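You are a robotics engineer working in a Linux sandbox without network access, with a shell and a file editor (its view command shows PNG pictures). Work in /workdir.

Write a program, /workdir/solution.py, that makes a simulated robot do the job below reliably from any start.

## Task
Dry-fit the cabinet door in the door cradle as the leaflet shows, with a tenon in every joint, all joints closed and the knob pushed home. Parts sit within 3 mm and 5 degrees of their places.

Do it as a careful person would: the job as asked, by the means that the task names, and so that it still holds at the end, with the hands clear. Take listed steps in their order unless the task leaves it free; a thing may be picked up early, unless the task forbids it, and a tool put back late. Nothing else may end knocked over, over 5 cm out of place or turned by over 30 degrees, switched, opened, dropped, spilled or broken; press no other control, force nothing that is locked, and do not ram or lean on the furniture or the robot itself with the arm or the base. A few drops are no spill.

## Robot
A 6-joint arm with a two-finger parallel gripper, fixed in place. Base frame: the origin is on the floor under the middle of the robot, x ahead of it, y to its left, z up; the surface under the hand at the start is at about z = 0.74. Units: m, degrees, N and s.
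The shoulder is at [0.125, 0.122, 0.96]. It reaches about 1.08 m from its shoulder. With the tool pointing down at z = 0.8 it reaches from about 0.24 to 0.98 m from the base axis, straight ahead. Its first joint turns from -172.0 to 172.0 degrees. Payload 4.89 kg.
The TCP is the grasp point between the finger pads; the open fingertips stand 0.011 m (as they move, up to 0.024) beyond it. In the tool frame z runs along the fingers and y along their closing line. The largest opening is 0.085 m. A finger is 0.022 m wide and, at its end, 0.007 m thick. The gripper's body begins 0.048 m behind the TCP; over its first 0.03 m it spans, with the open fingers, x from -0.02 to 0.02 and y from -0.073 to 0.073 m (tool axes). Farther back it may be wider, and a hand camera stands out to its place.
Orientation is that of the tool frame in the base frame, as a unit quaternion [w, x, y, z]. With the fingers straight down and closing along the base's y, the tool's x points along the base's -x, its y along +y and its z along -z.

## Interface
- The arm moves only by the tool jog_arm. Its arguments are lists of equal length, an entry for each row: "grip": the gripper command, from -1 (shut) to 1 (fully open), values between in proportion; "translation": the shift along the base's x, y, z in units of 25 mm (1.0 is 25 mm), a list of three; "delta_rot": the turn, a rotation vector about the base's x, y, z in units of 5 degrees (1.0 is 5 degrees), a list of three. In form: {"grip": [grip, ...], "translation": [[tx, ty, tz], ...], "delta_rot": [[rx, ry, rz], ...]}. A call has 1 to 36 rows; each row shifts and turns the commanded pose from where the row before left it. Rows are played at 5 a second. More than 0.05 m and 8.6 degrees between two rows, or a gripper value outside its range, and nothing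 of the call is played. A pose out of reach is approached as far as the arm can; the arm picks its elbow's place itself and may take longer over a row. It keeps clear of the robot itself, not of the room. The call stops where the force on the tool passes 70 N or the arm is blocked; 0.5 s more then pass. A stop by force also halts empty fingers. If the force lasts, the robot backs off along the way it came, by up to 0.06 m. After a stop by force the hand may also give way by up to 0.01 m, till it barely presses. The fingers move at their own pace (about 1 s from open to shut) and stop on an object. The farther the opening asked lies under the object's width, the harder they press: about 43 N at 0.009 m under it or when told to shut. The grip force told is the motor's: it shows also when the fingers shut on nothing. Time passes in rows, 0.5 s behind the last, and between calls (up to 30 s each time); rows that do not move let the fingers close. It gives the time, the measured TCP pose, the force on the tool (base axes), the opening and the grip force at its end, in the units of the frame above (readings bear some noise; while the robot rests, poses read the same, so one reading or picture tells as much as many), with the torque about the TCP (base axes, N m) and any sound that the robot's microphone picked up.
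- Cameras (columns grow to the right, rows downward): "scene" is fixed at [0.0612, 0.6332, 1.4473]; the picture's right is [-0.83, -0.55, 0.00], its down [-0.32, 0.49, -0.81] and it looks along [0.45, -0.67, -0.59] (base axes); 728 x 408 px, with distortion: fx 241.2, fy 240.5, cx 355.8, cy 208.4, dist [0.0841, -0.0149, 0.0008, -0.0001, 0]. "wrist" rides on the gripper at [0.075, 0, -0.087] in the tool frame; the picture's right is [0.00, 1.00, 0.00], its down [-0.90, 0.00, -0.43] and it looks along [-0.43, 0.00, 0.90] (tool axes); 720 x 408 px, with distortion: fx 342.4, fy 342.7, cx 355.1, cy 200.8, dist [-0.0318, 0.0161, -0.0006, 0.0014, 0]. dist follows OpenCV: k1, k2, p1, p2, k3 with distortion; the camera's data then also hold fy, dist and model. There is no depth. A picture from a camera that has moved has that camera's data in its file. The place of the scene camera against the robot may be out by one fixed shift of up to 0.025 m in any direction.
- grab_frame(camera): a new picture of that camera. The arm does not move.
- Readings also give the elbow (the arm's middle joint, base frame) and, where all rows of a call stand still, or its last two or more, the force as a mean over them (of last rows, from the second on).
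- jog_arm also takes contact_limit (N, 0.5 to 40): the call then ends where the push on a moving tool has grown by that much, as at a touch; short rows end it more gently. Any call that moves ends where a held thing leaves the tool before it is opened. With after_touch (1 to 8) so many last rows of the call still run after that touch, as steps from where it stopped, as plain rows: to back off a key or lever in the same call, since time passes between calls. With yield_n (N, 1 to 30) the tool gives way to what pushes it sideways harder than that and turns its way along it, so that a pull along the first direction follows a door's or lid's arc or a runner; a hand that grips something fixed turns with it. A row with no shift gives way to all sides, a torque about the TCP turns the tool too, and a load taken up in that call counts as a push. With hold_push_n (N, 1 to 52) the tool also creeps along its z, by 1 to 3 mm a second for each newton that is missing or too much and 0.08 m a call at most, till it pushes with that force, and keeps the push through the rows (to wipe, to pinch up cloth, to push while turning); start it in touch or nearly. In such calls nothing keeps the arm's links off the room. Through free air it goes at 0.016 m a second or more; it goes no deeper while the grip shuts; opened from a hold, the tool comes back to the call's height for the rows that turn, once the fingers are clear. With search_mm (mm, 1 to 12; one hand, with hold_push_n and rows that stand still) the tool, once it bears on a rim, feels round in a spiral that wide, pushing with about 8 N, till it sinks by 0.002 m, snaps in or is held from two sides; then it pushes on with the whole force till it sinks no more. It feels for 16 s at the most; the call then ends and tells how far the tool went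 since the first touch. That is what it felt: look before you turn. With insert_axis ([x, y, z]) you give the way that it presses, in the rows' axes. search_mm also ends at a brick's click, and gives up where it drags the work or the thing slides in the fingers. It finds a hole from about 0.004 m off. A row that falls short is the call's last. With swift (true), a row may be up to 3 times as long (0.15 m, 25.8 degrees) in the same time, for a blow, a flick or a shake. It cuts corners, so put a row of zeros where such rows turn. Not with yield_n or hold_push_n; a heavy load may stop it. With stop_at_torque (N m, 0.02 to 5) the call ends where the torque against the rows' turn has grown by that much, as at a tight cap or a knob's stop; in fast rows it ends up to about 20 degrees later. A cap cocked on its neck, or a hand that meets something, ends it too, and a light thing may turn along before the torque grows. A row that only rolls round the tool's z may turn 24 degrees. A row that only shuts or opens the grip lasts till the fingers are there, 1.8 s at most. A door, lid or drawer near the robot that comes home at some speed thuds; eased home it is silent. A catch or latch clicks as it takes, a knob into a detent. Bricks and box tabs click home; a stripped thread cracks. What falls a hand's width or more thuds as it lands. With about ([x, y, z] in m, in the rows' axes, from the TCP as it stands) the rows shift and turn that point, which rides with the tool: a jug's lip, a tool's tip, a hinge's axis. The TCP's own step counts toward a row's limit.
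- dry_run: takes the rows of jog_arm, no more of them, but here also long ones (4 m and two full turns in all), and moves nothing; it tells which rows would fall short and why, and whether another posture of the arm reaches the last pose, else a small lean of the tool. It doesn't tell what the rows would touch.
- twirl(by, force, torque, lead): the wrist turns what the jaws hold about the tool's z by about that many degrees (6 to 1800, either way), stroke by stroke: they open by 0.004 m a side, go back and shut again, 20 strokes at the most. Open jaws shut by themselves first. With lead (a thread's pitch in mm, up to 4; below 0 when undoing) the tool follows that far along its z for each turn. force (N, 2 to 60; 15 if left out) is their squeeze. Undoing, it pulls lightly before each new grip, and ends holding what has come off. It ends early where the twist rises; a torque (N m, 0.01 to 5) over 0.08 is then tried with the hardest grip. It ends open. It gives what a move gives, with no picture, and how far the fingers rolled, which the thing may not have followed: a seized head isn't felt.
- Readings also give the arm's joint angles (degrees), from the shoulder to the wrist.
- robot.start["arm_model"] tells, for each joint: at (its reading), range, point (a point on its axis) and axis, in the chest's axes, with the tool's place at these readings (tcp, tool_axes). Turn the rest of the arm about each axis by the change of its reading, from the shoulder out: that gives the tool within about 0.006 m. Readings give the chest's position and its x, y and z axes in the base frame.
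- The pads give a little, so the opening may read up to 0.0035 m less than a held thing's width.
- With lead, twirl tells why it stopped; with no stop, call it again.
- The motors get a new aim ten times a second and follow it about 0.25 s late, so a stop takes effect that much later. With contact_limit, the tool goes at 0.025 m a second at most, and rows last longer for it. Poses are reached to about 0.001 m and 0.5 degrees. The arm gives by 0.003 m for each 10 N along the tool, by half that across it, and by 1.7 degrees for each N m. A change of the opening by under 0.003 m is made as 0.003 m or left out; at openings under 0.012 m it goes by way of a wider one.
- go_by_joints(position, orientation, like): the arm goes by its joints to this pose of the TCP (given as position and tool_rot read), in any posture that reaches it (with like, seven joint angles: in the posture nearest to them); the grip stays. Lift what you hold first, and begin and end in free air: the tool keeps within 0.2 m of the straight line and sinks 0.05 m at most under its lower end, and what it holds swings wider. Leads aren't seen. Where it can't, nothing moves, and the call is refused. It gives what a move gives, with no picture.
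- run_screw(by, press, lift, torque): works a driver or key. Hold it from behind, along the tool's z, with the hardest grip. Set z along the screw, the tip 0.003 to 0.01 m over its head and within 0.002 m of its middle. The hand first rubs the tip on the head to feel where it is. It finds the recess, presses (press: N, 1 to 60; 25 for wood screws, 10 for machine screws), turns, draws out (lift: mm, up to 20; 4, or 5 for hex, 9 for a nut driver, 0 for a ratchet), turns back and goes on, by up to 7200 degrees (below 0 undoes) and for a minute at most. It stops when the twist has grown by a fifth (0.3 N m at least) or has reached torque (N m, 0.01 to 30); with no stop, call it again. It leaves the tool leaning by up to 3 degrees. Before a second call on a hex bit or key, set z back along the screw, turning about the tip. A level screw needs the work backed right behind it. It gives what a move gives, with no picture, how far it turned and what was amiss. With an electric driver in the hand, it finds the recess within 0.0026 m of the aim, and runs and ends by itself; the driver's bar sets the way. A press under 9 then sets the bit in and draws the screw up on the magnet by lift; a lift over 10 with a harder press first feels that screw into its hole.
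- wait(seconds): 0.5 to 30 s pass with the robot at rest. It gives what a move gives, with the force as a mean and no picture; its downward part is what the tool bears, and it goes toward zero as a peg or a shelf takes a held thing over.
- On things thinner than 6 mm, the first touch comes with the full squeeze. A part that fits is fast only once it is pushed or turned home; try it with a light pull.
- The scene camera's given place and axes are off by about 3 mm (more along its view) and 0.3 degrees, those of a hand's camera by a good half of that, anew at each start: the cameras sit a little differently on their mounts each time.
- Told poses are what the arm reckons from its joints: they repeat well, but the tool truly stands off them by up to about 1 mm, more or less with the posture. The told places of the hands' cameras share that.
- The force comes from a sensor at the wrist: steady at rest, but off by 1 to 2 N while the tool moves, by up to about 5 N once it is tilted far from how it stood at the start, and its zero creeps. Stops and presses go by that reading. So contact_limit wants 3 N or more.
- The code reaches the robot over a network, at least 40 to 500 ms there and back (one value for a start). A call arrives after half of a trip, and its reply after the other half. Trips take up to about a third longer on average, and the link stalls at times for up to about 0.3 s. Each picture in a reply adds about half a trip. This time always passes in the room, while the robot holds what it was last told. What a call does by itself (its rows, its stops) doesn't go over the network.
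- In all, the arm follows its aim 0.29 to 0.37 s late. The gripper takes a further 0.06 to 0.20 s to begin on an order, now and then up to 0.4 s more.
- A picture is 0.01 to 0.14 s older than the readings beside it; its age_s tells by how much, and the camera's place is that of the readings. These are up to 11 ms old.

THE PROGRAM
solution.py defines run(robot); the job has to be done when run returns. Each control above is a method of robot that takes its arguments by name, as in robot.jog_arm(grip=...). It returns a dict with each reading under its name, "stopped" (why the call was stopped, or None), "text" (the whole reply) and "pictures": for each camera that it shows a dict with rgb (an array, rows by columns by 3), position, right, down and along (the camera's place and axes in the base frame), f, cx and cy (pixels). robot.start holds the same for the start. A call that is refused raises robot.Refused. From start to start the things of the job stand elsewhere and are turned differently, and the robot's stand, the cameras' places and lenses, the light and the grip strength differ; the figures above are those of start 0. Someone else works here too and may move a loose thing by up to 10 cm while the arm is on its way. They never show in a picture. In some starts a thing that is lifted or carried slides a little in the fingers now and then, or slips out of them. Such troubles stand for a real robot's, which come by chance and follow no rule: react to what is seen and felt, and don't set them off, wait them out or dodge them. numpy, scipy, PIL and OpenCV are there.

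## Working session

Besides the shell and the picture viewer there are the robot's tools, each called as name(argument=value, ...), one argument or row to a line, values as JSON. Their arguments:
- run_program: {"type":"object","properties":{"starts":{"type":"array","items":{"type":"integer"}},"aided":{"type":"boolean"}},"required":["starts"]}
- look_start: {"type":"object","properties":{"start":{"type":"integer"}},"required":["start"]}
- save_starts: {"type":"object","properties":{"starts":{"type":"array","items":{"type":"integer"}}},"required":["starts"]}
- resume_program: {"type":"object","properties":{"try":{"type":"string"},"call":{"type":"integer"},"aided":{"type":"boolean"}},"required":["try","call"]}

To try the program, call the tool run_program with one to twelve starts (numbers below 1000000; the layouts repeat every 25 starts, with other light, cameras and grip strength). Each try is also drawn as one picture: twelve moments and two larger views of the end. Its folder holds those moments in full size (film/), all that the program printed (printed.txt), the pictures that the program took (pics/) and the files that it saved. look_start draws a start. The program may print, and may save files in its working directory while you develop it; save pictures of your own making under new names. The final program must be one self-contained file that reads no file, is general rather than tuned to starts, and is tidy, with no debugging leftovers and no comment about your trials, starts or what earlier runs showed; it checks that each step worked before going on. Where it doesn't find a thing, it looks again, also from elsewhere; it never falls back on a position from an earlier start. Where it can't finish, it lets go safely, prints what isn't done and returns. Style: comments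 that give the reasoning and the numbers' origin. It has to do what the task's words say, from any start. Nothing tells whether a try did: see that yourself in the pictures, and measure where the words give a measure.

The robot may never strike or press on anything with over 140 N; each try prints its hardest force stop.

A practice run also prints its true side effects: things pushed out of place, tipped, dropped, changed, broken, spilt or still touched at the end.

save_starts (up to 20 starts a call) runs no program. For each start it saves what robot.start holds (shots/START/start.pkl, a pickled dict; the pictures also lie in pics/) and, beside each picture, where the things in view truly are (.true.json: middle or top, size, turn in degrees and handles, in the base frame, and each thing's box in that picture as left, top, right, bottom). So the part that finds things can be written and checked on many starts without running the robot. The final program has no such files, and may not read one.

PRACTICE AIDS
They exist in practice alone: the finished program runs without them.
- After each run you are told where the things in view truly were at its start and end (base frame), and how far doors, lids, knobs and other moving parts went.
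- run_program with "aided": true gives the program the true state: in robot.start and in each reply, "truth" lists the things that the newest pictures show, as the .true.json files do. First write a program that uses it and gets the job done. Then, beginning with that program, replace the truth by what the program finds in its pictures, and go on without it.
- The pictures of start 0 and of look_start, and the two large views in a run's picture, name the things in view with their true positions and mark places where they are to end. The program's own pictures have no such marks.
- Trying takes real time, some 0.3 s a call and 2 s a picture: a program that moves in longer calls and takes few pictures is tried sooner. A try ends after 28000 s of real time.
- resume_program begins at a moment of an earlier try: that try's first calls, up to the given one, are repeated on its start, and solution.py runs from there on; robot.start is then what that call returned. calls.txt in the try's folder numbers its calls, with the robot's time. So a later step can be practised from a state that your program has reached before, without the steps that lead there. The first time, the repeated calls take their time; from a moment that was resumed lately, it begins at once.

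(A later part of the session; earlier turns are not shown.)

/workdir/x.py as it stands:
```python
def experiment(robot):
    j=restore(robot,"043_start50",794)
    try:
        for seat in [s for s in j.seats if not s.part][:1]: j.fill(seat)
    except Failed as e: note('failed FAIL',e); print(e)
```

resume_program(
  try="043_start50",
  call=794,
  aided=true,
)

```text
start 50: the program ran to its end; ended at 2587 s after 630 calls; force stops 0; side effects: none; picture: runs/046_start50/film.png
truly, at the start (base frame, m): plain door stile middle [0.817, -0.089, 0.762], turned 100.0 degrees; bored door stile middle [0.524, -0.125, 0.762], turned 96.0 degrees; door end rail middle [0.55, 0.08, 0.795], turned 67.0 degrees; beech tenon middle [0.706, -0.358, 0.772], turned -71.0 degrees; beech tenon middle [0.779, -0.401, 0.772], turned -71.0 degrees; twin-grooved rail middle [0.551, 0.352, 0.795], turned -156.0 degrees; beech tenon middle [0.727, -0.419, 0.772], turned -71.0 degrees; beech tenon middle [0.811, -0.323, 0.772], turned -71.0 degrees; door end rail middle [0.893, 0.206, 0.795], turned -136.0 degrees; beech tenon middle [0.758, -0.34, 0.772], turned -71.0 degrees; beech tenon middle [0.831, -0.383, 0.772], turned -71.0 degrees; walnut door panel middle [0.71, 0.2, 0.81], turned -90.0 degrees; walnut door panel middle [0.77, 0.2, 0.81], turned -90.0 degrees; walnut door knob middle [0.607, -0.161, 0.76], turned 156.0 degrees; rail stand middle [0.65, 0.2, 0.752], turned -90.0 degrees
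truly, at the end (base frame, m): plain door stile middle [0.71, -0.101, 0.774], turned 90.0 degrees; bored door stile middle [0.524, -0.125, 0.762], turned 96.0 degrees; door end rail middle [0.711, 0.027, 0.852], turned -90.0 degrees; beech tenon middle [0.779, -0.401, 0.772], turned -71.0 degrees; twin-grooved rail middle [0.71, -0.1, 0.852], turned 90.0 degrees; beech tenon middle [0.811, -0.323, 0.772], turned -71.0 degrees; door end rail middle [0.71, -0.227, 0.852], turned 90.0 degrees; beech tenon middle [0.831, -0.383, 0.772], turned -71.0 degrees; walnut door panel middle [0.71, -0.037, 0.851], turned -90.0 degrees; walnut door panel middle [0.761, 0.227, 0.818], turned 100.0 degrees; walnut door knob middle [0.607, -0.161, 0.76], turned 156.0 degrees; rail stand middle [0.642, 0.208, 0.752], turned -80.0 degrees
the last panel could not be put in
cpu 136 MB 319 seats 8
```

```bash
cd /workdir; python3 logs.py 046 | cut -c1-900
```

```text
50 |lp! <drag panel inf 0 6 180 10 [80.00 0.06 0.00]@796> <found 794,-79,751 up -0.1 1.0 0.0 s0.63 @845>|lp! <drag panel inf 0 0 60 50 [-0.35 450.00 0.01]@845> <found 789,348,743 up -0.0 -1.0 0.0 s0.78 @896>|lp! <drag panel inf 0 0 0 35 [-331.26 19.74 -0.00]@896> <found 460,367,743 up -0.0 1.0 0.0 s0.82 @943>|lp! <park c0 up 0 0 -1> H(1,11,-0)|lp <lost@994> <found 834,198,758 up 0.0 -1.0 0.2 s0.81 @1030>|lp! <drag panel inf 0 0 0 18 [-40.12 159.97 0.00]@1030> <found 841,213,757 up 0.0 1.0 -0.2 s0.76 @1076>|lp! <drag panel inf 0 0 0 18 [-50.12 159.96 0.00]@1076> <found 848,224,757 up 0.1 -1.0 0.2 s0.71 @1123>|lp! <drag panel inf 0 0 0 17 [-70.12 149.95 0.00]@1123> <found 844,234,757 up -0.1 1.0 0.2 s0.70 @1168>|lp! <drag panel inf 0 0 0 17 [-60.12 149.95 0.00]@1168> <found 846,243,757 up -0.1 1.0 0.2 s0.67 @1213>|lp! <drag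 panel inf 0 0 0 17 [-60.12 149.95 0.00]@1213> <found 845,260,756 u
```

```bash
cd /workdir; ls; wc -l src/*.py; cat build.sh; cat res.sh
```

```text
P0.pkl
__pycache__
build.sh
cal.py
cmp.py
cov.py
cov.sh
cov_p.txt
cov_r.txt
dbg.py
dev.py
e1.py
ed.py
fr.py
g1.py
g2.py
g3.py
g4.py
geo.py
gym.py
hv.py
inj.py
k1.py
k2.py
k3.py
k4.py
k5.py
k6.py
k7.py
kh.py
knob.py
lay.py
lib0.py
lib1.py
logs.py
main.py
mont.py
moved.py
moved2.py
off.py
pg.py
pics
rec.py
res.sh
runs
shots
sl.py
sl2.py
solution.py
src
start0
summ.py
sv.py
t1.py
t2.py
t3.py
t4.py
t5.py
t6.py
t7.py
t8.py
x.py
   134 src/a_geometry.py
   246 src/b_shapes.py
   281 src/c_vision.py
   261 src/d_search.py
   149 src/e_arm.py
   422 src/f_hand.py
   768 src/g_job.py
    89 src/z_debug.py
  2350 total
#!/bin/bash
cd /workdir
if [ "$1" = final ]; then cat src/[a-y]_*.py | grep -v '^ *note(' > solution.py; else cat src/[a-z]_*.py $1 > solution.py; fi
python3 -m py_compile solution.py
# ./res.sh RUN call nseats
cat > x.py <<F
def experiment(robot):
    j=restore(robot,"$1",$2)
    try:
        for seat in [s for s in j.seats if not s.part][:$3]: j.fill(seat)
    except Failed as e: note('failed FAIL',e); print(e)
F
./build.sh x.py
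```

```bash
cd /workdir; cat src/f_hand.py
```

```text
# ---------------------------------------------------------------------------------------------
# Handling: getting about without touching, and taking, carrying and letting go of parts
# ---------------------------------------------------------------------------------------------

OVER_LOOSE_PARTS = TABLE + 155  # a panel in the stand, the tallest of them, ends 132 mm up
ROOMY = 25.0                    # the gap kept on the way, where there is that much room
SEEN = 0.42                     # a thing that is there agrees by 0.55 to 0.9, others by under 0.35


class Blocked(Failed):
    """The arm does not get to a pose."""


class Lost(Failed):
    """A part is not where it was last seen."""

    def __init__(self, part):
        super().__init__(f"the {part.shape.name} is not where it was seen")
        self.part = part


class Grasp:
    """A way to hold a part: the tool's pose in the part's frame, and the width between the pads."""

    def __init__(self, tool, width, pads, back, cost, for_fitting, play=10):
        self.tool, self.width, self.cost = tool, width, cost
        self.pads = pads                # the middle of their hold, in the tool frame
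        self.back = shift(z=-back)      # the step along its axis that takes the tool clear of the part
        self.for_fitting = for_fitting  # whether the part can go into the door held like this
        self.opening = min(WIDEST, width + 2 * play)  # with which the fingers come and go
        self.start = tool               # where the tool comes to the resting part ...
        self.raised = UPRIGHT           # ... and how it moves that part before the fingers shut

    def levering(self, top, sense):
        """This hold for a panel that lies flat, and so is wider than the fingers open: they come
        aslant over an edge that overhangs, and the lower one tips the panel up about its far edge."""
        tipped = turn(*sense * 38 * np.cross(top, Y))
        grasp = Grasp(self.tool, self.width, self.pads, 8 - self.back[2, 3], self.cost + 3, self.for_fitting, 16)
        grasp.start = about(apply(self.tool, self.pads), tipped) @ self.tool
        grasp.raised = about(-top * PANEL.half, tipped)
        return grasp

    def boxes(self):
        """The open hand, and the pads as they stand when shut, which is a little farther out."""
        return np.concatenate([hand_boxes(self.opening), finger_boxes(self.width)[[0, 5]]])


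def knob_grasps():
    """By the rim of its head.  For fitting, the tool leans to the camera's side so that the peg
    stays in view.  When the knob stands on its head, only a corner of the pads gets at the rim;
    in a tight place it is taken by the peg."""
    head, peg = (KNOB_HEAD, 27.6), (-16 * Z, 9.1)
    holds = [(*head, pitch, 0, past) for pitch in (*range(20, 181, 10), -50, -70, -90) for past in (8, 5)]
    holds += [(*head, 130, 7, 4), (*head, -130, -7, 4), (*peg, 180, 0, 7), (*peg, 160, 0, 4), (*peg, -160, 0, 4)]
    return [Grasp(turned @ shift(*middle) @ turn(y=-pitch) @ DOWN @ shift(aside, 0, past - fingertip(width)), width,
                  np.array([-aside, 0, fingertip(width) - past]), past + 18, (8 - past) / 3 + (pitch == 20), 0 < pitch < 75)
            for middle, width, pitch, aside, past in holds for turned in KNOB.symmetries]


@functools.cache
def grasps(shape):
    """The ways to hold a part.  The pads lie flat on two faces and come over a third, the top;
    the tool may lean about their closing line.  `bite` is how far under the top they reach."""
    if shape is KNOB:
        return knob_grasps()
    options = []
    for closing, top in itertools.product((X, -X, Y, -Y, Z, -Z), repeat=2):
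        frame = np.eye(4)
        frame[:3, :3] = np.c_[np.cross(closing, top), closing, top]
        length, width, height = 2 * abs(frame[:3, :3].T @ shape.half)
        if closing @ top or width > WIDEST - 12:
            continue
        # The whole pad is to bear where it can; a tenon stands out of its joint by only 19.5 mm.
        full = min(height - 1, 17 if shape is TENON else 36 if height < 50 else 45)
        offsets = (35, 70) if length > 200 else (length / 2 - 12,) if length > 36 else ()
        cells = np.mgrid[-10.5:11, 0:1, -35.5:0].reshape(3, -1).T + fingertip(width) * Z
        for bite, pitch in itertools.product((full, 0.7 * full, 0.45 * full), np.arange(-52.5, 53, 7.5)):
            leaning = turn(y=pitch) @ DOWN
            pad = apply(leaning, cells)
            rise = height / 2 - bite + 0.5 - pad[:, 2].min()
            under = pad[:, 2] + rise < height / 2
            for offset in (0, *offsets, *np.negative(offsets)):
                aside = offset - pad[under, 0].mean()
                touching = under & (abs(pad[:, 0] + aside) < length / 2)
                if touching.sum() > 45:  # square mm
                    cost = abs(offset) / 25 + 300 / touching.sum() + 2 * (1 - bite / full) + 2 * (closing[1] == 0)
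                    options += [Grasp(frame @ shift(aside, 0, rise) @ leaning, width, cells[touching].mean(0),
                                      bite / np.cos(np.radians(pitch)) + 6, cost + extra, closing[1] and top[2], play)
                                for play, extra in ((10, 0), (3.5, 4))]
                    if shape is PANEL and bite < full:
                        options += [options[-2].levering(top, sense) for sense in (-1, 1)]
    return options


class Hand:
    """The arm among the things: it knows where they are and what it holds."""

    def __init__(self, robot):
        self.arm = Arm(robot)
        self.things = []
        self.room = np.array([TABLE_TOP])  # and the wall, once the cradle shows where that is
        self.held = None
        self.grasp = None
        self.in_tool = None  # the held part's pose in the tool frame
        self.source = None   # its pose where it was taken

    # ----- Getting about

    def obstacles(self, without=()):
        return np.concatenate([self.room, boxes_of(self.things, [self.held, *without])])

    def load(self):
        """The boxes that move with the tool."""
        boxes = hand_boxes(round(max(self.arm.opening, self.arm.asked)))
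        return np.concatenate([boxes, self.in_tool @ self.held.shape.boxes]) if self.held else boxes

    @staticmethod
    def gap(tools, load, obstacles):
        """The least gap over these poses of the tool; -inf if the arm cannot take one of them."""
        postures = [Posture(tool) for tool in tools]
        if not all(posture.possible for posture in postures):
            return -np.inf
        boxes = [tool @ load for tool in tools] + [posture.boxes() for posture in postures]
        return clearance(np.concatenate(boxes), obstacles)

    def routes(self, start, goal, load):
        """Lists of corners from start to goal, the lowest first.  Long ways lead over the height
        of all loose parts, since one of them may have been moved since it was seen."""
        if norm(goal[:2, 3] - start[:2, 3]) < 130 and norm(rotation_between(start, goal)) < 25:
            yield [goal]
        hang = max(end[2, 3] - corners(end @ load)[:, 2].min() for end in (start, goal))
        for height in OVER_LOOSE_PARTS + hang + np.arange(0, 240, 30):
            raised = [shift(z=max(0, height - end[2, 3])) @ end for end in (start, goal)]
            over = [within_reach(end) for end in raised]
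            yield [*over, goal]
            inner = [shift(*unit((SHOULDER - end[:3, 3]) * (1, 1, 0)) * 90) @ end for end in over]
            yield [over[0], *inner, over[1], goal]
            # A hand that leans can often rise straight only if it rights itself on the way.
            yield [*(within_reach(nudged(end, np.r_[0, 0, 0, righting(-end[:3, 2])])) for end in raised), goal]

    def travel(self, goal):
        """Go to a pose of the tool by the first route that is no tighter than its own two ends."""
        start, load, obstacles = self.arm.tool, self.load(), self.obstacles()
        at_ends = np.maximum(0, [self.gap([end], load, obstacles) for end in (start, goal)]) - 1
        best, best_lack = None, np.inf
        for route in self.routes(start, goal, load):
            legs = [sweep(a, b) for a, b in zip([start, *route], route)
                    if norm(a[:3, 3] - b[:3, 3]) + norm(rotation_between(a, b)) > 0.01]
            path = [start, *itertools.chain(*legs)]
            path = [between(a, b, share) for a, b in zip(path, path[1:]) for share in (0.5, 1)]
            lack = 0
            for tool in path:
                # Away from either end the gap should open up, and it must do so a little.
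                away = norm(tool[:3, 3] - [start[:3, 3], goal[:3, 3]], axis=1)
                wanted, needed = min(ROOMY, *at_ends + away / 8), min(3, *at_ends + away / 40)
                gap = self.gap([tool], load, obstacles)
                lack = max(lack, np.inf if gap < needed else wanted - gap)
                if lack >= best_lack:
                    break
            if lack < best_lack:
                best, best_lack = legs, lack
            if best_lack == 0:
                break
        if best is None:
            raise Blocked("there is no clear way for the arm")
        for leg in best:
            if not self.arm.follow(leg):
                raise Blocked(f"the arm was stopped on its way ({self.arm.reading['stopped']})")

    def open_to(self, opening):
        """Set the empty fingers, after rising till nothing stands between or beside them."""
        tool, obstacles = self.arm.tool, self.obstacles()
        if abs(opening - self.arm.opening) > 2:
            swept = np.concatenate([hand_boxes(round(width)) for width in np.linspace(self.arm.opening, opening, 5)])
            if rise := next((z for z in range(0, 200, 10) if clearance(shift(z=z) @ tool @ swept, obstacles) > 4), 0):
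                self.travel(within_reach(shift(z=rise) @ tool))
        self.arm.grip(opening)

    def settle(self, goal, points, tolerance):
        """Correct the tool till these points (tool frame) are where the goal pose has them.

        The arm lands some 0.4 mm off, differently for every aim; so it takes part of the error
        at a time, and stops at the first landing that is good enough.
        """
        self.arm.follow([goal])
        for attempt in range(7):
            errors = apply(goal, points) - apply(self.arm.tool, points)
            if norm(errors * (1, 1, 0.5), axis=1).max() < tolerance * (1 + attempt / 6):
                break
            twist = rotation_between(self.arm.tool, goal)
            twist *= 0.7 * (norm(twist) > 0.12)  # less than that is the reading's rounding
            lever = apply(self.arm.tool, points).mean(0) - self.arm.tool[:3, 3]
            self.arm.play([np.r_[0.7 * errors.mean(0) - np.cross(np.radians(twist), lever), twist]])

    # ----- Looking

    def look(self):
        view = self.arm.look()
        if self.held:
            self.held.pose = view.tool @ self.in_tool
            view.held, view.held_boxes = self.held, grown(self.held.boxes, 1)
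        return view

    @staticmethod
    def viewpoint(spot, attitude, height, aside, inset):
        """The tool, turned as `attitude`, with its camera `height` over a spot and as nearly above
        it as leaves the spot in the picture's upper half, `inset` degrees or more from the rim."""
        lean = np.degrees(np.arctan2(attitude[2, 0], -attitude[2, 2]))
        angle = np.radians(np.clip(lean + 4, inset - 5, 26))  # the rim is 5 degrees off the tool's axis
        ray = attitude[:3, :3] @ (-np.sin(angle), 0, np.cos(angle))
        tool = attitude.copy()
        tool[:3, 3] = spot + ray * height / ray[2] + attitude[:3, :3] @ (aside * Y - CAMERA[:3, 3])
        return within_reach(tool)

    def look_at(self, spots, attitude, height, asides=(-35, 35), inset=12):
        """Views of each spot from two sides, each from as low as leaves the hand in free air."""
        views = []
        for spot in spots:
            asides = asides[::-1]
            for aside in asides:
                tools = (self.viewpoint(spot, attitude, height + rise, aside, inset) for rise in range(0, 180, 20))
                tool = next((tool for tool in tools if self.gap([tool], self.load(), self.obstacles()) > 14), None)
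                if tool is not None:
                    with contextlib.suppress(Blocked):
                        self.travel(tool)
                        views.append(self.look())
        return views

    def look_at_part(self, part, attitude, height):
        """Views of a part's top; a stile tells where it is lengthwise only at its ends."""
        rise = min(corners(part.boxes)[:, 2].max() - part.place[2], 62)
        ends = (-135, 135) if part.shape.half[0] > 100 else (0,)
        views = self.look_at([apply(part.pose, x * X) + rise * Z for x in ends], attitude, height)
        return views or [self.look()]

    def is_gone(self, thing, views):
        """Whether these views should show a movable thing and do not.  One that has shifted
        by just a few mm is followed."""
        others, trial = [t for t in self.things if t is not thing], Thing(thing.shape, thing.pose)
        if thing.fixed or len(scores := support(trial, views, others)[0]) < 60:
            return False
        seen = fit(trial, views, others, resting_spread(trial, 1.5))
        if seen > max(SEEN, scores.mean() + 0.15) and abs(corners(trial.boxes - thing.boxes)).max() > 2.5:
            note("shifted", thing.shape.name, trial.place - thing.place, scores.mean(), seen)
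            thing.pose = trial.pose
        return seen < SEEN - 0.1

    # ----- Taking and letting go

    def rate(self, grasp, tool, approach, obstacles):
        """The cost of a grasp with the tool at this pose, which the part comes to or leaves by `approach`."""
        tools = [tool, tool @ grasp.back, shift(*approach) @ tool]
        gap = self.gap(tools, grasp.boxes, obstacles)
        if gap < 0.7:
            return np.inf
        return max(0, 12 - gap) / 2.5 + 4 * abs(tool[2, 1]) + max(Posture(tool).strain for tool in tools)

    def rate_taking(self, grasp, shape, pose, obstacles):
        start, raised = pose @ grasp.start, pose @ grasp.raised
        if clearance(grasp.start @ hand_boxes(grasp.opening), shape.boxes) < 2.5:
            return np.inf
        return self.rate(grasp, start, (raised @ grasp.tool - start)[:3, 3] + 20 * Z, obstacles)

    def plan(self, part, goals, approach, for_fitting, start=None):
        """The cheapest (cost, grasp, goal) to take a part, where it is or at the pose `start`, and
        to bring it to one of the goal poses."""
        def leaning(tools, poses):
            leans = np.degrees(np.arccos(np.clip(-np.array(tools)[:, :3, 2] @ np.array(poses)[:, 2, :3].T, -1, 1)))
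            return np.where(leans < 68, (leans / 35) ** 2, np.inf)

        start, obstacles = part.pose if start is None else start, self.obstacles([part])
        lies_flat = abs(start[2, 1]) > 0.85
        options = [grasp for grasp in grasps(part.shape)
                   if (grasp.for_fitting or not for_fitting) and (lies_flat or grasp.raised is UPRIGHT)]
        least = (np.array([[grasp.cost] for grasp in options]) + leaning([grasp.start for grasp in options], [start])
                 + leaning([grasp.tool for grasp in options], goals))
        best, taking = (np.inf, None, None), {}
        for i, j in zip(*np.unravel_index(least.argsort(axis=None), least.shape)):
            if least[i, j] >= best[0]:
                break
            grasp, tool = options[i], goals[j] @ options[i].tool
            if i not in taking:
                taking[i] = self.rate_taking(grasp, part.shape, start, obstacles)
            if least[i, j] + taking[i] < best[0]:
                swing = abs(Posture(tool).roll - Posture(start @ grasp.start).roll)
                cost = least[i, j] + taking[i] + self.rate(grasp, tool, approach, obstacles) + swing / 200
                if cost < best[0]:
                    best = cost, grasp, goals[j]
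        return best

    def take(self, part, grasp):
        """Look at the part once more from close by, take it and lift it clear."""
        arm = self.arm
        self.open_to(grasp.opening)
        views = self.look_at_part(part, part.pose @ grasp.start, 150)
        fit(part, views, self.things, resting_spread(part, 2))
        if weakest_agreement(part, views, self.things) < SEEN - 0.05:
            raise Lost(part)
        for neighbour in self.things:
            if self.is_gone(neighbour, views):
                raise Lost(neighbour)
        self.travel(within_reach(part.pose @ grasp.start @ grasp.back @ shift(z=-10)))
        views.append(self.look())
        fit(part, views, self.things, resting_spread(part, 0.4), search=False)
        if agreement(part, views[-1:], self.things) < SEEN - 0.1:
            raise Lost(part)

        tool = part.pose @ grasp.start
        self.settle(tool @ grasp.back, [grasp.pads], 0.6)
        hovering = arm.tool[:3, 3]
        reached = arm.move_by(tool[:3, 3] - hovering, pace=4, contact_limit=6)
        reached = reached or norm(arm.tool[:3, 3] - tool[:3, 3]) < 2
        if reached and grasp.raised is not UPRIGHT:
            part.pose = part.pose @ grasp.raised
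            tool = part.pose @ grasp.tool
            reached = arm.move_by(tool[:3, 3] - arm.tool[:3, 3], pace=3, contact_limit=6)
            hovering = (tool @ grasp.back)[:3, 3]
        before = arm.tool
        if reached:
            arm.grip(0)
        note("grip", arm.opening, grasp.width, before[:3, 3] - tool[:3, 3])
        if abs(arm.opening - grasp.width) > 2.5:
            arm.grip(grasp.opening)
            arm.move_by(hovering - arm.tool[:3, 3])
            raise Lost(part)
        arm.holding = arm.opening

        # The pads bring the part into their middle and square to them; they leave the rest as it was.
        error = inv(before) @ tool
        pitch = rotation_between(UPRIGHT, error)[1]
        self.in_tool = shift(error[0, 3], 0, error[2, 3]) @ turn(y=pitch) @ inv(grasp.tool)
        self.held, self.grasp, self.source = part, grasp, before @ self.in_tool
        others = self.obstacles()
        lift = next((z for z in range(22, 150, 10) if clearance(shift(z=z) @ part.boxes, others) > 1), 22)
        arm.move_by(lift * Z, pace=8)

    def check_hold(self):
        """Measure the part in the fingers, where it may have slid and turned; tell how far it slid."""
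        part, view = self.held, self.look()
        expected, pads = part.pose, apply(view.tool, self.grasp.pads)
        # Held by its ridged narrow sides, a tenon can roll between the pads.
        roll = 8 if part.shape is TENON and self.grasp.width > 20 else 0.2

        def trial(drop, shifts, pitch):
            part.pose = shift(z=-drop) @ expected
            spread = freedom(view.tool, shifts, (roll, pitch, roll), pads - part.place)
            return fit(part, [view], self.things, spread), part.pose

        score, pose = trial(0, (0.5, 0.4, 0.5), 0.3)
        slid = max((trial(drop, (1.5, 0.4, 2), 2.5) for drop in range(-4, 5 - int(self.grasp.back[2, 3]), 4)),
                   key=lambda result: result[0])
        part.pose = slid[1] if slid[0] > max(score + 0.08, SEEN) else pose
        note("hold", score, slid[0], (inv(view.tool) @ part.pose - self.in_tool)[:3, 3], rotation_between(self.in_tool, inv(view.tool) @ part.pose))
        self.in_tool = inv(view.tool) @ part.pose
        return norm(part.place - expected[:3, 3])

    def glide(self, tool):
        """Go gently to this pose of the tool; tell whether nothing was touched on the way."""
        start = self.arm.tool
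        return self.arm.follow([between(start, tool, share) for share in np.linspace(0.1, 1, 10)], contact_limit=5)

    def lower(self, tool):
        """Bring the held part down to this pose of the tool, or back up if it touches on the way."""
        height = self.arm.tool[2, 3]
        if self.glide(tool):
            return True
        self.arm.move_by((height - self.arm.tool[2, 3]) * Z, pace=8)
        return False

    def feel_down(self, steps, limit):
        """Go down step by step; tell whether the part came to bear with over `limit` N."""
        arm = self.arm
        arm.move_by(0 * Z, rest=5)
        free = arm.force
        for step in steps:
            arm.move_by(-step * Z, pace=2, rest=5)
            note("probe", arm.tool[:3, 3], arm.force - free)
            if (arm.force - free)[2] > limit:
                return True
        return False

    def put_down(self, pose):
        """Set the held part down at this pose, gently enough that it does not turn in the fingers."""
        self.travel(shift(z=40) @ pose @ inv(self.in_tool))
        self.check_hold()
        if (self.glide(shift(z=3) @ pose @ inv(self.in_tool))
                and not self.feel_down([1.5] + [0.8] * 20, 1.5 + 2 * (self.held.shape.half.max() > 100))):
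            raise Failed(f"nothing was felt under the {self.held.shape.name}")
        self.let_go()

    def drag(self, tool, path):
        """Slide a lying part along level steps under the shut fingers, which start at `tool`.
        The pads grip wood (0.7) better than the bench does (0.5); 5 N make the part's weight count little."""
        arm = self.arm
        self.open_to(0)
        self.travel(shift(z=25) @ tool)
        arm.move_by(-35 * Z, pace=2, contact_limit=3)
        arm.play([np.zeros(6)] * 8 + [np.r_[step / 4, 0, 0, 0] for step in path for _ in range(4)], hold_push_n=5)
        arm.move_by(40 * Z, pace=8)

    def shove(self, tool, offset):
        """Come down to this pose with shut fingers and push gently along a level line."""
        arm = self.arm
        self.open_to(0)
        self.travel(shift(z=60) @ tool)
        if arm.move_by(-60 * Z, pace=5, contact_limit=4):
            arm.move_by(offset, pace=5, contact_limit=8)
            arm.move_by(-10 * unit(offset))
        arm.move_by(60 * Z, pace=8)

    def drop_load(self):
        """Note that the part is out of the hand, at about the pose that it last had there."""
        part, self.held = self.held, None
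        part.pose = self.arm.tool @ self.in_tool
        return part

    def let_go(self):
        part = self.drop_load()
        self.arm.grip(self.grasp.opening)
        self.arm.move_by(self.arm.tool[:3, :3] @ self.grasp.back[:3, 3], pace=8)
        return part
```

```bash
cd /workdir; sed -n 1,400p src/g_job.py
```

```text
# ---------------------------------------------------------------------------------------------
# Taking stock of the bench
# ---------------------------------------------------------------------------------------------

BOTH_WAYS = [UPRIGHT, turn(z=180)]
# Things of like outline are searched for together; then each proves to be one of these.
STILES = [(BORED_STILE, way) for way in BOTH_WAYS] + [(PLAIN_STILE, UPRIGHT)]
RAILS = [(TWIN_RAIL, UPRIGHT)] + [(END_RAIL, way) for way in BOTH_WAYS]
STOCK = {CRADLE: 1, BLOCK: 1, STAND: 1, PLAIN_STILE: 1, BORED_STILE: 1, END_RAIL: 2, TWIN_RAIL: 1,
         TENON: 6, PANEL: 2, KNOB: 1}


def room_round(cradle):
    """The bench and its neighbours, the wall behind them, and the robot's own stand."""
    return np.array([bench_frame(cradle) @ box(-2 * END, 2 * END, FRONT, BACK + 10, -TABLE, 0),
                     bench_frame(cradle) @ box(-2 * END, 2 * END, BACK + 10, BACK + 100, 0, 900),
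                     box(-250, 200, -200, 200, 0, 820)])


def overhead(spot, yaw=0.0):
    """An attitude of the tool for looking down on a spot; far out it leans so as to reach."""
    lean = np.interp(norm(spot[:2]), (750, 1000), (10, -12))
    return turn(z=np.degrees(np.arctan2(spot[1], spot[0]))) @ turn(y=lean) @ turn(z=yaw) @ DOWN


class Bench:
    """Finds the things, and keeps the pictures in which nothing has been moved yet."""

    def __init__(self, hand):
        self.hand = hand
        self.things = hand.things
        self.views = []
        self.cradle = None
        self.missing = []  # parts that are gone and not found again so far

    def survey(self, offset):
        """Twelve overlapping views of the bench, from above the leaflet's top (265 mm)."""
        self.hand.open_to(WIDEST)
        views = []
        for row, (x, tilt) in enumerate(((520, 20), (670, 12), (820, 0))):
            for y in (-450, -210, 30, 270)[::1 - row % 2 * 2]:
                self.hand.travel(within_reach(shift(*offset) @ shift(x, y, TABLE + 350) @ turn(y=tilt) @ DOWN))
                views.append(self.hand.look())
        return views

    def look_closer(self, thing):
        """Two views of a thing from either side, with the hand over all loose parts."""
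        spot = thing.place * (1, 1, 0) + Z * corners(thing.boxes)[:, 2].max()
        yaw, aside = 0, 55
        if thing.shape is BORED_STILE:  # its two long faces must show, to tell which has the bore
            yaw, aside = (heading(thing.pose) - heading(overhead(spot)) + 90) % 180 - 90, 130
        views = self.hand.look_at([spot], overhead(spot, yaw), OVER_LOOSE_PARTS + 125 - spot[2], (-aside, aside))
        self.views += views
        return views

    def find(self, survey, variants, number=1, floors=(TABLE,)):
        """Find things of like outline; `variants` lists the (shape, turn) that they may prove to be."""
        shape = variants[0][0]
        spread = on_level(2, 1 if shape.half.max() > 100 else 4)
        ranked = []
        for floor in floors:
            for score, pose in survey.candidates(shape, resting(shape, UPRIGHT, floor), 6 + 2 * number):
                thing = Thing(shape, pose)
                if self.has_room(thing, floor):
                    fit(thing, survey.views, self.things, spread)
                    ranked.append((score + weakest_agreement(thing, survey.views, self.things), floor, thing))
        for _, floor, thing in sorted(ranked, key=lambda entry: -entry[0])[:number + 4]:
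            if number == 0 or not self.has_room(thing, floor):
                continue
            close = self.look_closer(thing)
            views = survey.views + close
            fit(thing, views, self.things, spread)
            rivals = sorted((Thing(shape, thing.pose @ turned) for shape, turned in variants),
                            key=lambda variant: -evidence(variant, views, self.things))
            thing = rivals[0]
            fit(thing, views, self.things, spread, search=False)
            note("find", thing.shape.name, thing.place, weakest_agreement(thing, views, self.things), agreement(thing, close, self.things), np.array([evidence(r, views, self.things) for r in rivals]))
            if weakest_agreement(thing, views, self.things) > SEEN:
                self.things.append(thing)
                number -= 1

    def has_room(self, thing, floor):
        """Whether a thing could be there: clear of what is known, and with something under it."""
        known = boxes_of(self.things)
        if floor > TABLE and clearance(shift(z=-3) @ thing.boxes, known) > 0:
            return False
        return clearance(grown(thing.boxes, -3), known) > 0

    def calibrate(self):
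        targets = [thing for thing in self.things if thing.shape not in (LEAFLET, TENON, PANEL, KNOB)]
        calibrate(targets, self.views, self.things)
        note("mount", (inv(CAMERA) @ self.hand.arm.lens.mount)[:3, 3], rotation_between(UPRIGHT, inv(CAMERA) @ self.hand.arm.lens.mount))

    def find_cradle(self, survey):
        """Find the cradle.  Views of it with the hand turned either way show the camera's mount."""
        for _, pose in survey.candidates(CRADLE, shift(z=TABLE), 3):
            cradle = Thing(CRADLE, pose)
            for yaw, x in ((90, 135), (90, -135), (-90, -135), (-90, 135)):
                attitude = turn(z=yaw) @ turn(y=5) @ DOWN
                self.views += self.hand.look_at([apply(pose, (x, 0, 20))], attitude, 280, asides=(0,))
            self.hand.arm.lens.mount = CAMERA
            fit(cradle, self.views, self.things, on_level(2, 0.5))
            calibrate([cradle], self.views, self.things)
            note("cradle", cradle.place, weakest_agreement(cradle, self.views, self.things))
            if weakest_agreement(cradle, self.views, self.things) > SEEN:
                self.cradle = cradle
                self.things.append(cradle)
                return True
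        return False

    def face_cradle(self):
        """Turn the cradle's model so that its -y is the side on which KNOB SIDE is printed."""
        x, y = np.meshgrid(np.arange(-36, 37, 1.0), np.arange(35, 42, 1.0))
        ink = []
        for side in (-1, 1):
            points = apply(self.cradle.pose, np.c_[x.ravel(), side * y.ravel(), 0.5 + CRADLE_FLOOR + 0 * x.ravel()])
            contrasts = [0.0]
            for view in self.views:
                seen = view.sees(points, grown(boxes_of(self.things, [self.cradle]), 4))
                if seen.mean() > 0.4:
                    red = view.sample(view.project(points[seen])[None])[0, :, 0]
                    contrasts.append(abs(np.diff(red)).mean() / red.mean())
            ink.append(np.percentile(contrasts, 75))
        note("ink", np.array(ink) * 100)
        if ink[1] > ink[0]:
            self.cradle.pose = self.cradle.pose @ turn(z=180)

    def face_bore(self, stile):
        """Turn the bored stile's model so that its bore is on the side where a dark spot shows."""
        angles = np.radians(np.arange(0, 360, 30))
        rings = [np.c_[r * np.cos(angles), -10.3 + 0 * angles, BORE_HEIGHT + r * np.sin(angles)] for r in (2, 10)]
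        views = self.look_closer(stile)
        darkness = []
        for pose in (stile.pose, stile.pose @ turn(z=180)):
            points, contrasts = apply(pose, np.vstack(rings)), []
            for view in views:
                if view.sees(points, boxes_of(self.things)).all():
                    middle, around = view.sample(view.project(points).reshape(2, -1, 2))[..., 0]
                    contrasts.append(1 - middle.mean() / np.median(around))
            # A bore is darker by a third and a blank face not at all; a hidden side lies between.
            darkness.append(max(contrasts, default=0.12))
        note("bore", np.array(darkness))
        if darkness[1] > darkness[0]:
            stile.pose = stile.pose @ turn(z=180)

    def holder_places(self, shape, without=()):
        """The poses of a shape in the vacant sockets or slots that are made for it."""
        poses = [thing.pose @ shift(*place) for thing in self.things for place in HOLDERS.get((shape, thing.shape), ())]
        parts = boxes_of((thing for thing in self.things if thing.shape not in (BLOCK, STAND)), without)
        return [pose for pose in poses if clearance(pose @ shape.boxes, parts) > 0]

    def fill_holder(self, shape):
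        parts = [Thing(shape, pose) for pose in self.holder_places(shape)]
        self.things += parts
        for part in parts:
            if fit(part, self.views, self.things, on_level(0.7, 0.7)) < SEEN - 0.1:
                self.things.remove(part)

    def take_stock(self, offset):
        self.views = self.survey(offset)
        survey = Survey(list(self.views))
        self.things[:] = [survey.leaflet()]
        if not self.find_cradle(survey):
            return
        self.hand.room = room_round(self.cradle)
        survey = Survey(list(self.views))
        self.find(survey, [(BLOCK, way) for way in BOTH_WAYS])
        self.find(survey, [(STAND, UPRIGHT)])
        self.calibrate()
        self.fill_holder(TENON)
        self.fill_holder(PANEL)
        self.find(survey, STILES, 2)
        self.find(survey, RAILS, 3)
        self.find(survey, [(KNOB, UPRIGHT)], floors=(TABLE, TABLE + CRADLE_FLOOR))
        self.calibrate()
        self.face_cradle()

    def find_everything(self):
        """Take stock; if anything is lacking, do it anew from other viewpoints."""
        for offset in ((0, 0, 0), (60, 110, 0), (-50, -110, 0)):
            self.take_stock(offset)
            shapes = [thing.shape for thing in self.things]
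            lacking = [shape.name for shape, number in STOCK.items() if shapes.count(shape) < number]
            note("stock", lacking)
            if not lacking:
                self.views = []
                return
        raise Failed(f"not found: {', '.join(lacking)}")

    def look_around(self, spot, height):
        """Views of a spot from above and from four sides."""
        views = []
        for yaw, asides in ((0, (-0.45, 0, 0.45)), (-80 * np.sign(spot[1] + 100), (-0.45, 0.45))):
            views += self.hand.look_at([spot], overhead(spot, yaw), height, height * np.array(asides), inset=24)
        return views

    def recover(self, part):
        """Find a part that has fallen or been moved, and whatever else has moved near it.  The
        larger things come first, so that their edges are explained when the smaller are sought."""
        hand = self.hand
        self.things[:] = [thing for thing in self.things if thing is not part]
        self.missing = [thing for thing in self.missing if thing is not part]
        hand.open_to(WIDEST)
        views = self.look_around(np.r_[part.place[:2], TABLE], 350)
        strays = [part] + [thing for thing in self.things if hand.is_gone(thing, views)]
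        self.things[:] = [thing for thing in self.things if thing not in strays]
        for stray in sorted(strays, key=lambda thing: -thing.shape.half.max()):
            if (stray is not part and not hand.is_gone(stray, views)) or self.track_down(stray, views, stray is part):
                self.things.append(stray)
            elif stray is part:
                raise Failed(f"the {part.shape.name} is lost")
            else:  # it may lie under something; it is sought again when it is needed
                self.missing.append(stray)

    def track_down(self, part, views, everywhere):
        """Seek a thing in its holder, near its last place and then, if need be, all over the bench."""
        spot, views, decoys = np.r_[part.place[:2], TABLE], list(views), []
        for part.pose in self.holder_places(part.shape):
            fit(part, views, self.things, resting_spread(part, 1.5))
            note("holder", part.place, weakest_agreement(part, views, self.things))
            if weakest_agreement(part, views, self.things) > SEEN + 0.1:
                return True
        for scatter, offset in ((80, None), (130, (0, 0, 0)), (130, None), (300, (60, 110, 0)), (300, None)):
            if offset:
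                if not everywhere:
                    break
                views += self.survey(offset)
            if (guess := self.hunt(part.shape, views, decoys, spot, scatter)) is None:
                continue
            part.pose = guess
            note("guess", part.place, part.pose[2, :3])
            self.things.append(part)
            top, size = corners(part.boxes)[:, 2].max(), part.shape.half.max()
            close = self.look_around(part.place, top - part.place[2] + 150 + size / 2)
            self.things.remove(part)
            views += close[::2]
            if (guess := self.hunt(part.shape, close, [], part.place, 8 + size / 8)) is not None:
                part.pose = make_out(part.shape, guess, close, self.things, Relief(self.things))
                note("found", part.shape.name, part.place, part.pose[2, :3], weakest_agreement(part, close, self.things))
                if weakest_agreement(part, close, self.things) > SEEN:
                    part.strayed = True
                    return True
            decoys.append(Thing(part.shape, part.pose))
        part.pose = shift(*spot)
        return False

    def hunt(self, shape, views, decoys, spot, scatter):
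        traces = [Traces(view, self.things + decoys, self.cradle) for view in views]
        return hunt(shape, traces, Relief(self.things), spot, scatter) if traces else None


# ---------------------------------------------------------------------------------------------
# The job
# ---------------------------------------------------------------------------------------------

class Seat:
    """A part's place in the door, in the cradle's frame.

    The part goes in along `way`, by `depth` from first touch to home.  `guides` lists the
    (seat, point) where it first meets other parts; None stands for the cradle.
    """

    def __init__(self, name, shape, pose, depth, guides, way=-Z):
        self.name, self.shape, self.pose, self.depth, self.way = name, shape, pose, depth, way
        tip = apply(shift(*-depth * way) @ pose, (0, 0, -shape.half[2]))
        self.guides = [(guide, np.array([x, *tip[1:]])) for guide, x in guides]
        self.part = None


def door_seats():
    """The seats in the order of the leaflet."""
    stile_top = CRADLE_FLOOR + 45
    rail_top = stile_top + 110
    proud = 40 - MORTISE_DEPTH  # how far a tenon stands out
    sides = ("first", "middle", "last")
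    bottom = Seat("plain stile", PLAIN_STILE, shift(z=stile_top - 22.5), 22, [(None, -135), (None, 135)])
    lower = [Seat(f"{side} lower tenon", TENON, shift(x, 0, stile_top + proud - 20), MORTISE_DEPTH,
                  [(bottom, x - 7), (bottom, x + 7)]) for side, x in zip(sides, MORTISES)]
    rails = [Seat(f"{side} rail", END_RAIL if x else TWIN_RAIL,
                  shift(x, 0, stile_top + 55) @ turn(z=180 * (x > 0)), proud, [(tenon, x)])
             for side, x, tenon in zip(sides, MORTISES, lower)]
    panels = [Seat(f"{side} panel", PANEL, shift(x, 0, stile_top - GROOVE_DEPTH + 62),
                   110 + GROOVE_DEPTH, [(a, x - 45), (b, x + 45)])
              for side, x, a, b in zip(sides[::2], (-63.5, 63.5), rails, rails[1:])]
    upper = [Seat(f"{side} upper tenon", TENON, shift(x, 0, rail_top + proud - 20), MORTISE_DEPTH,
                  [(rail, x - 7), (rail, x + 7)]) for side, x, rail in zip(sides, MORTISES, rails)]
    top = Seat("bored stile", BORED_STILE, shift(z=rail_top + 22.5), proud, list(zip(upper, MORTISES)))
    knob = Seat("knob", KNOB, top.pose @ shift(0, -10 - 6.2, BORE_HEIGHT) @ turn(x=90), 13.8, [(top, 0)], Y)
    return [bottom, *lower, *rails, *panels, *upper, top, knob]


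YAWS = sorted(range(-150, 181, 30), key=abs)  # of the hand, the easiest first


class Missed(Failed):
    """The held part did not go in; it is clear of the door again."""


class Job:
    def __init__(self, robot):
        self.hand = Hand(robot)
        self.arm = self.hand.arm
        self.things = self.hand.things
        self.bench = Bench(self.hand)
        self.seats = door_seats()
        self.symmetry = None    # which way round the held part is to go in
        self.knob_home = False  # whether the fingers have measured it so

    @property
    def cradle(self):
        return self.bench.cradle

    def loose(self, *shapes):
        return [thing for thing in self.things if thing.shape in shapes and not thing.fixed]

    def along(self, *vector):
        """A vector in the cradle's axes, in base axes."""
        return self.cradle.pose[:3, :3] @ vector

    def entry(self, seat):
        """The part's pose at first touch, following its guides as they were last seen."""
        drawn = np.array([point for _, point in seat.guides])
        seen = [apply(inv(self.cradle.pose) @ guide.part.pose @ inv(guide.pose), point) if guide else point
                for guide, point in seat.guides]
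        off, xs = seen - drawn, drawn[:, 0] - seat.pose[0, 3]
        slope = np.polyfit(xs, off[:, 1], 1)[0] if len(xs) > 1 else 0.0
        off[:, 1] -= slope * xs
        middle = (off.max(0) + off.min(0)) / 2
        return self.cradle.pose @ nudged(seat.pose, np.r_[middle - seat.depth * seat.way, 0, 0, np.degrees(slope)])

    def home(self, seat):
        return shift(*seat.depth * self.along(*seat.way)) @ self.entry(seat)

    def occupant(self, seat, short=0.0):
        """The part, if any, that was last seen in this seat or up to `short` mm short of home.
        Its model is turned the seat's way round.  The task allows 3 mm and 5 degrees."""
        home = self.home(seat)
        for part in self.loose(seat.shape):
            off = (part.place - home[:3, 3]) @ self.cradle.pose[:3, :3]
            off += seat.way * np.clip(-off @ seat.way, 0, short)
            for way in seat.shape.symmetries:
                twist = rotation_between(home, part.pose @ way)
                if abs(off).max() < 2.2 and norm(twist) < (20 if seat.shape is KNOB else 4):
                    part.pose = part.pose @ way
                    return part
        return None

    def tool_at_entry(self, seat):
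        return self.entry(seat) @ self.symmetry @ inv(self.hand.in_tool)

    def leading_end(self, seat):
        """The two corners (tool frame) with which the held part goes in."""
        x, _, z = seat.shape.half * (seat.shape is not KNOB, 1, 1)
        return apply(self.hand.in_tool @ inv(self.symmetry), [(-x, 0, -z), (x, 0, -z)])

    def parking_spots(self, part, others):
        """Four places on the open table, within easy reach and near the part, the best first."""
        ranked = []
        for u, v in itertools.product(range(70 - END, END - 60, 30), range(FRONT + 70, BACK - 60, 30)):
            x, y, _ = apply(bench_frame(self.cradle), (u, v, 0))
            column = box(x - 25, x + 25, y - 25, y + 25, TABLE, TABLE + 300)
            room = min(clearance(column[None], others, 110), END - 25 - abs(u), v - FRONT - 25)
            ranked.append((norm(part.place[:2] - (x, y)) / 8 + max(0, abs(np.hypot(x, y) - 630) - 120) / 2 - room, x, y))
        spots = []
        for _, *spot in sorted(ranked):
            if len(spots) < 4 and all(norm(np.subtract(spot, other)) > 120 for other in spots):
                spots.append(spot)
        return spots

    def resting_places(self, part, avoid):
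        """Poses in which a part can be set down: for each group of attitudes, a list for each spot."""
        if part.shape is PANEL:
            return [[[pose @ way for pose in self.bench.holder_places(PANEL, [part]) for way in PANEL.symmetries]]]
        # Behind the door there will be little room, and an upright part gains nothing in its own place.
        behind = bench_frame(self.cradle) @ box(-120, 120, 0, 250, 0, 10)
        others = np.concatenate([boxes_of(self.things, [] if part.pose[2, 2] > 0.99 else [part]), avoid, [behind]])
        spots = self.parking_spots(part, others)
        # The wrist cannot turn far enough for a knob whose peg points away from the robot.
        yaws = YAWS[:7] if part.shape is KNOB else YAWS

        def poses_at(spot, attitudes):
            poses = (shift(*spot) @ turn(z=yaw) @ resting(part.shape, attitude) for yaw in yaws for attitude in attitudes)
            return [pose for pose in poses if clearance(pose @ part.shape.boxes, others) > 20]

        return [[poses_at(spot, attitudes) for spot in spots] for attitudes in ATTITUDES[part.shape]]

    def moves(self, part, avoid):
        """Yields (grasp, goal, nearer) for ways to set a part down, the most useful first; `nearer`
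        are the poses that are nearer to upright than that goal."""
        nearer = []
        for group in self.resting_places(part, avoid):
            for goals in group:
                while goals and (plan := self.hand.plan(part, goals, 40 * Z, for_fitting=False))[1]:
                    _, grasp, goal = plan
                    yield grasp, goal, nearer
                    goals = [other for other in goals if abs(other - goal)[:, 2:].max() > 0.1]
            nearer = sum(group, nearer)

    def restage(self, part, avoid=NO_BOXES):
        """Set a part down in the open, upright or else, if possible, so that it can be turned on
```

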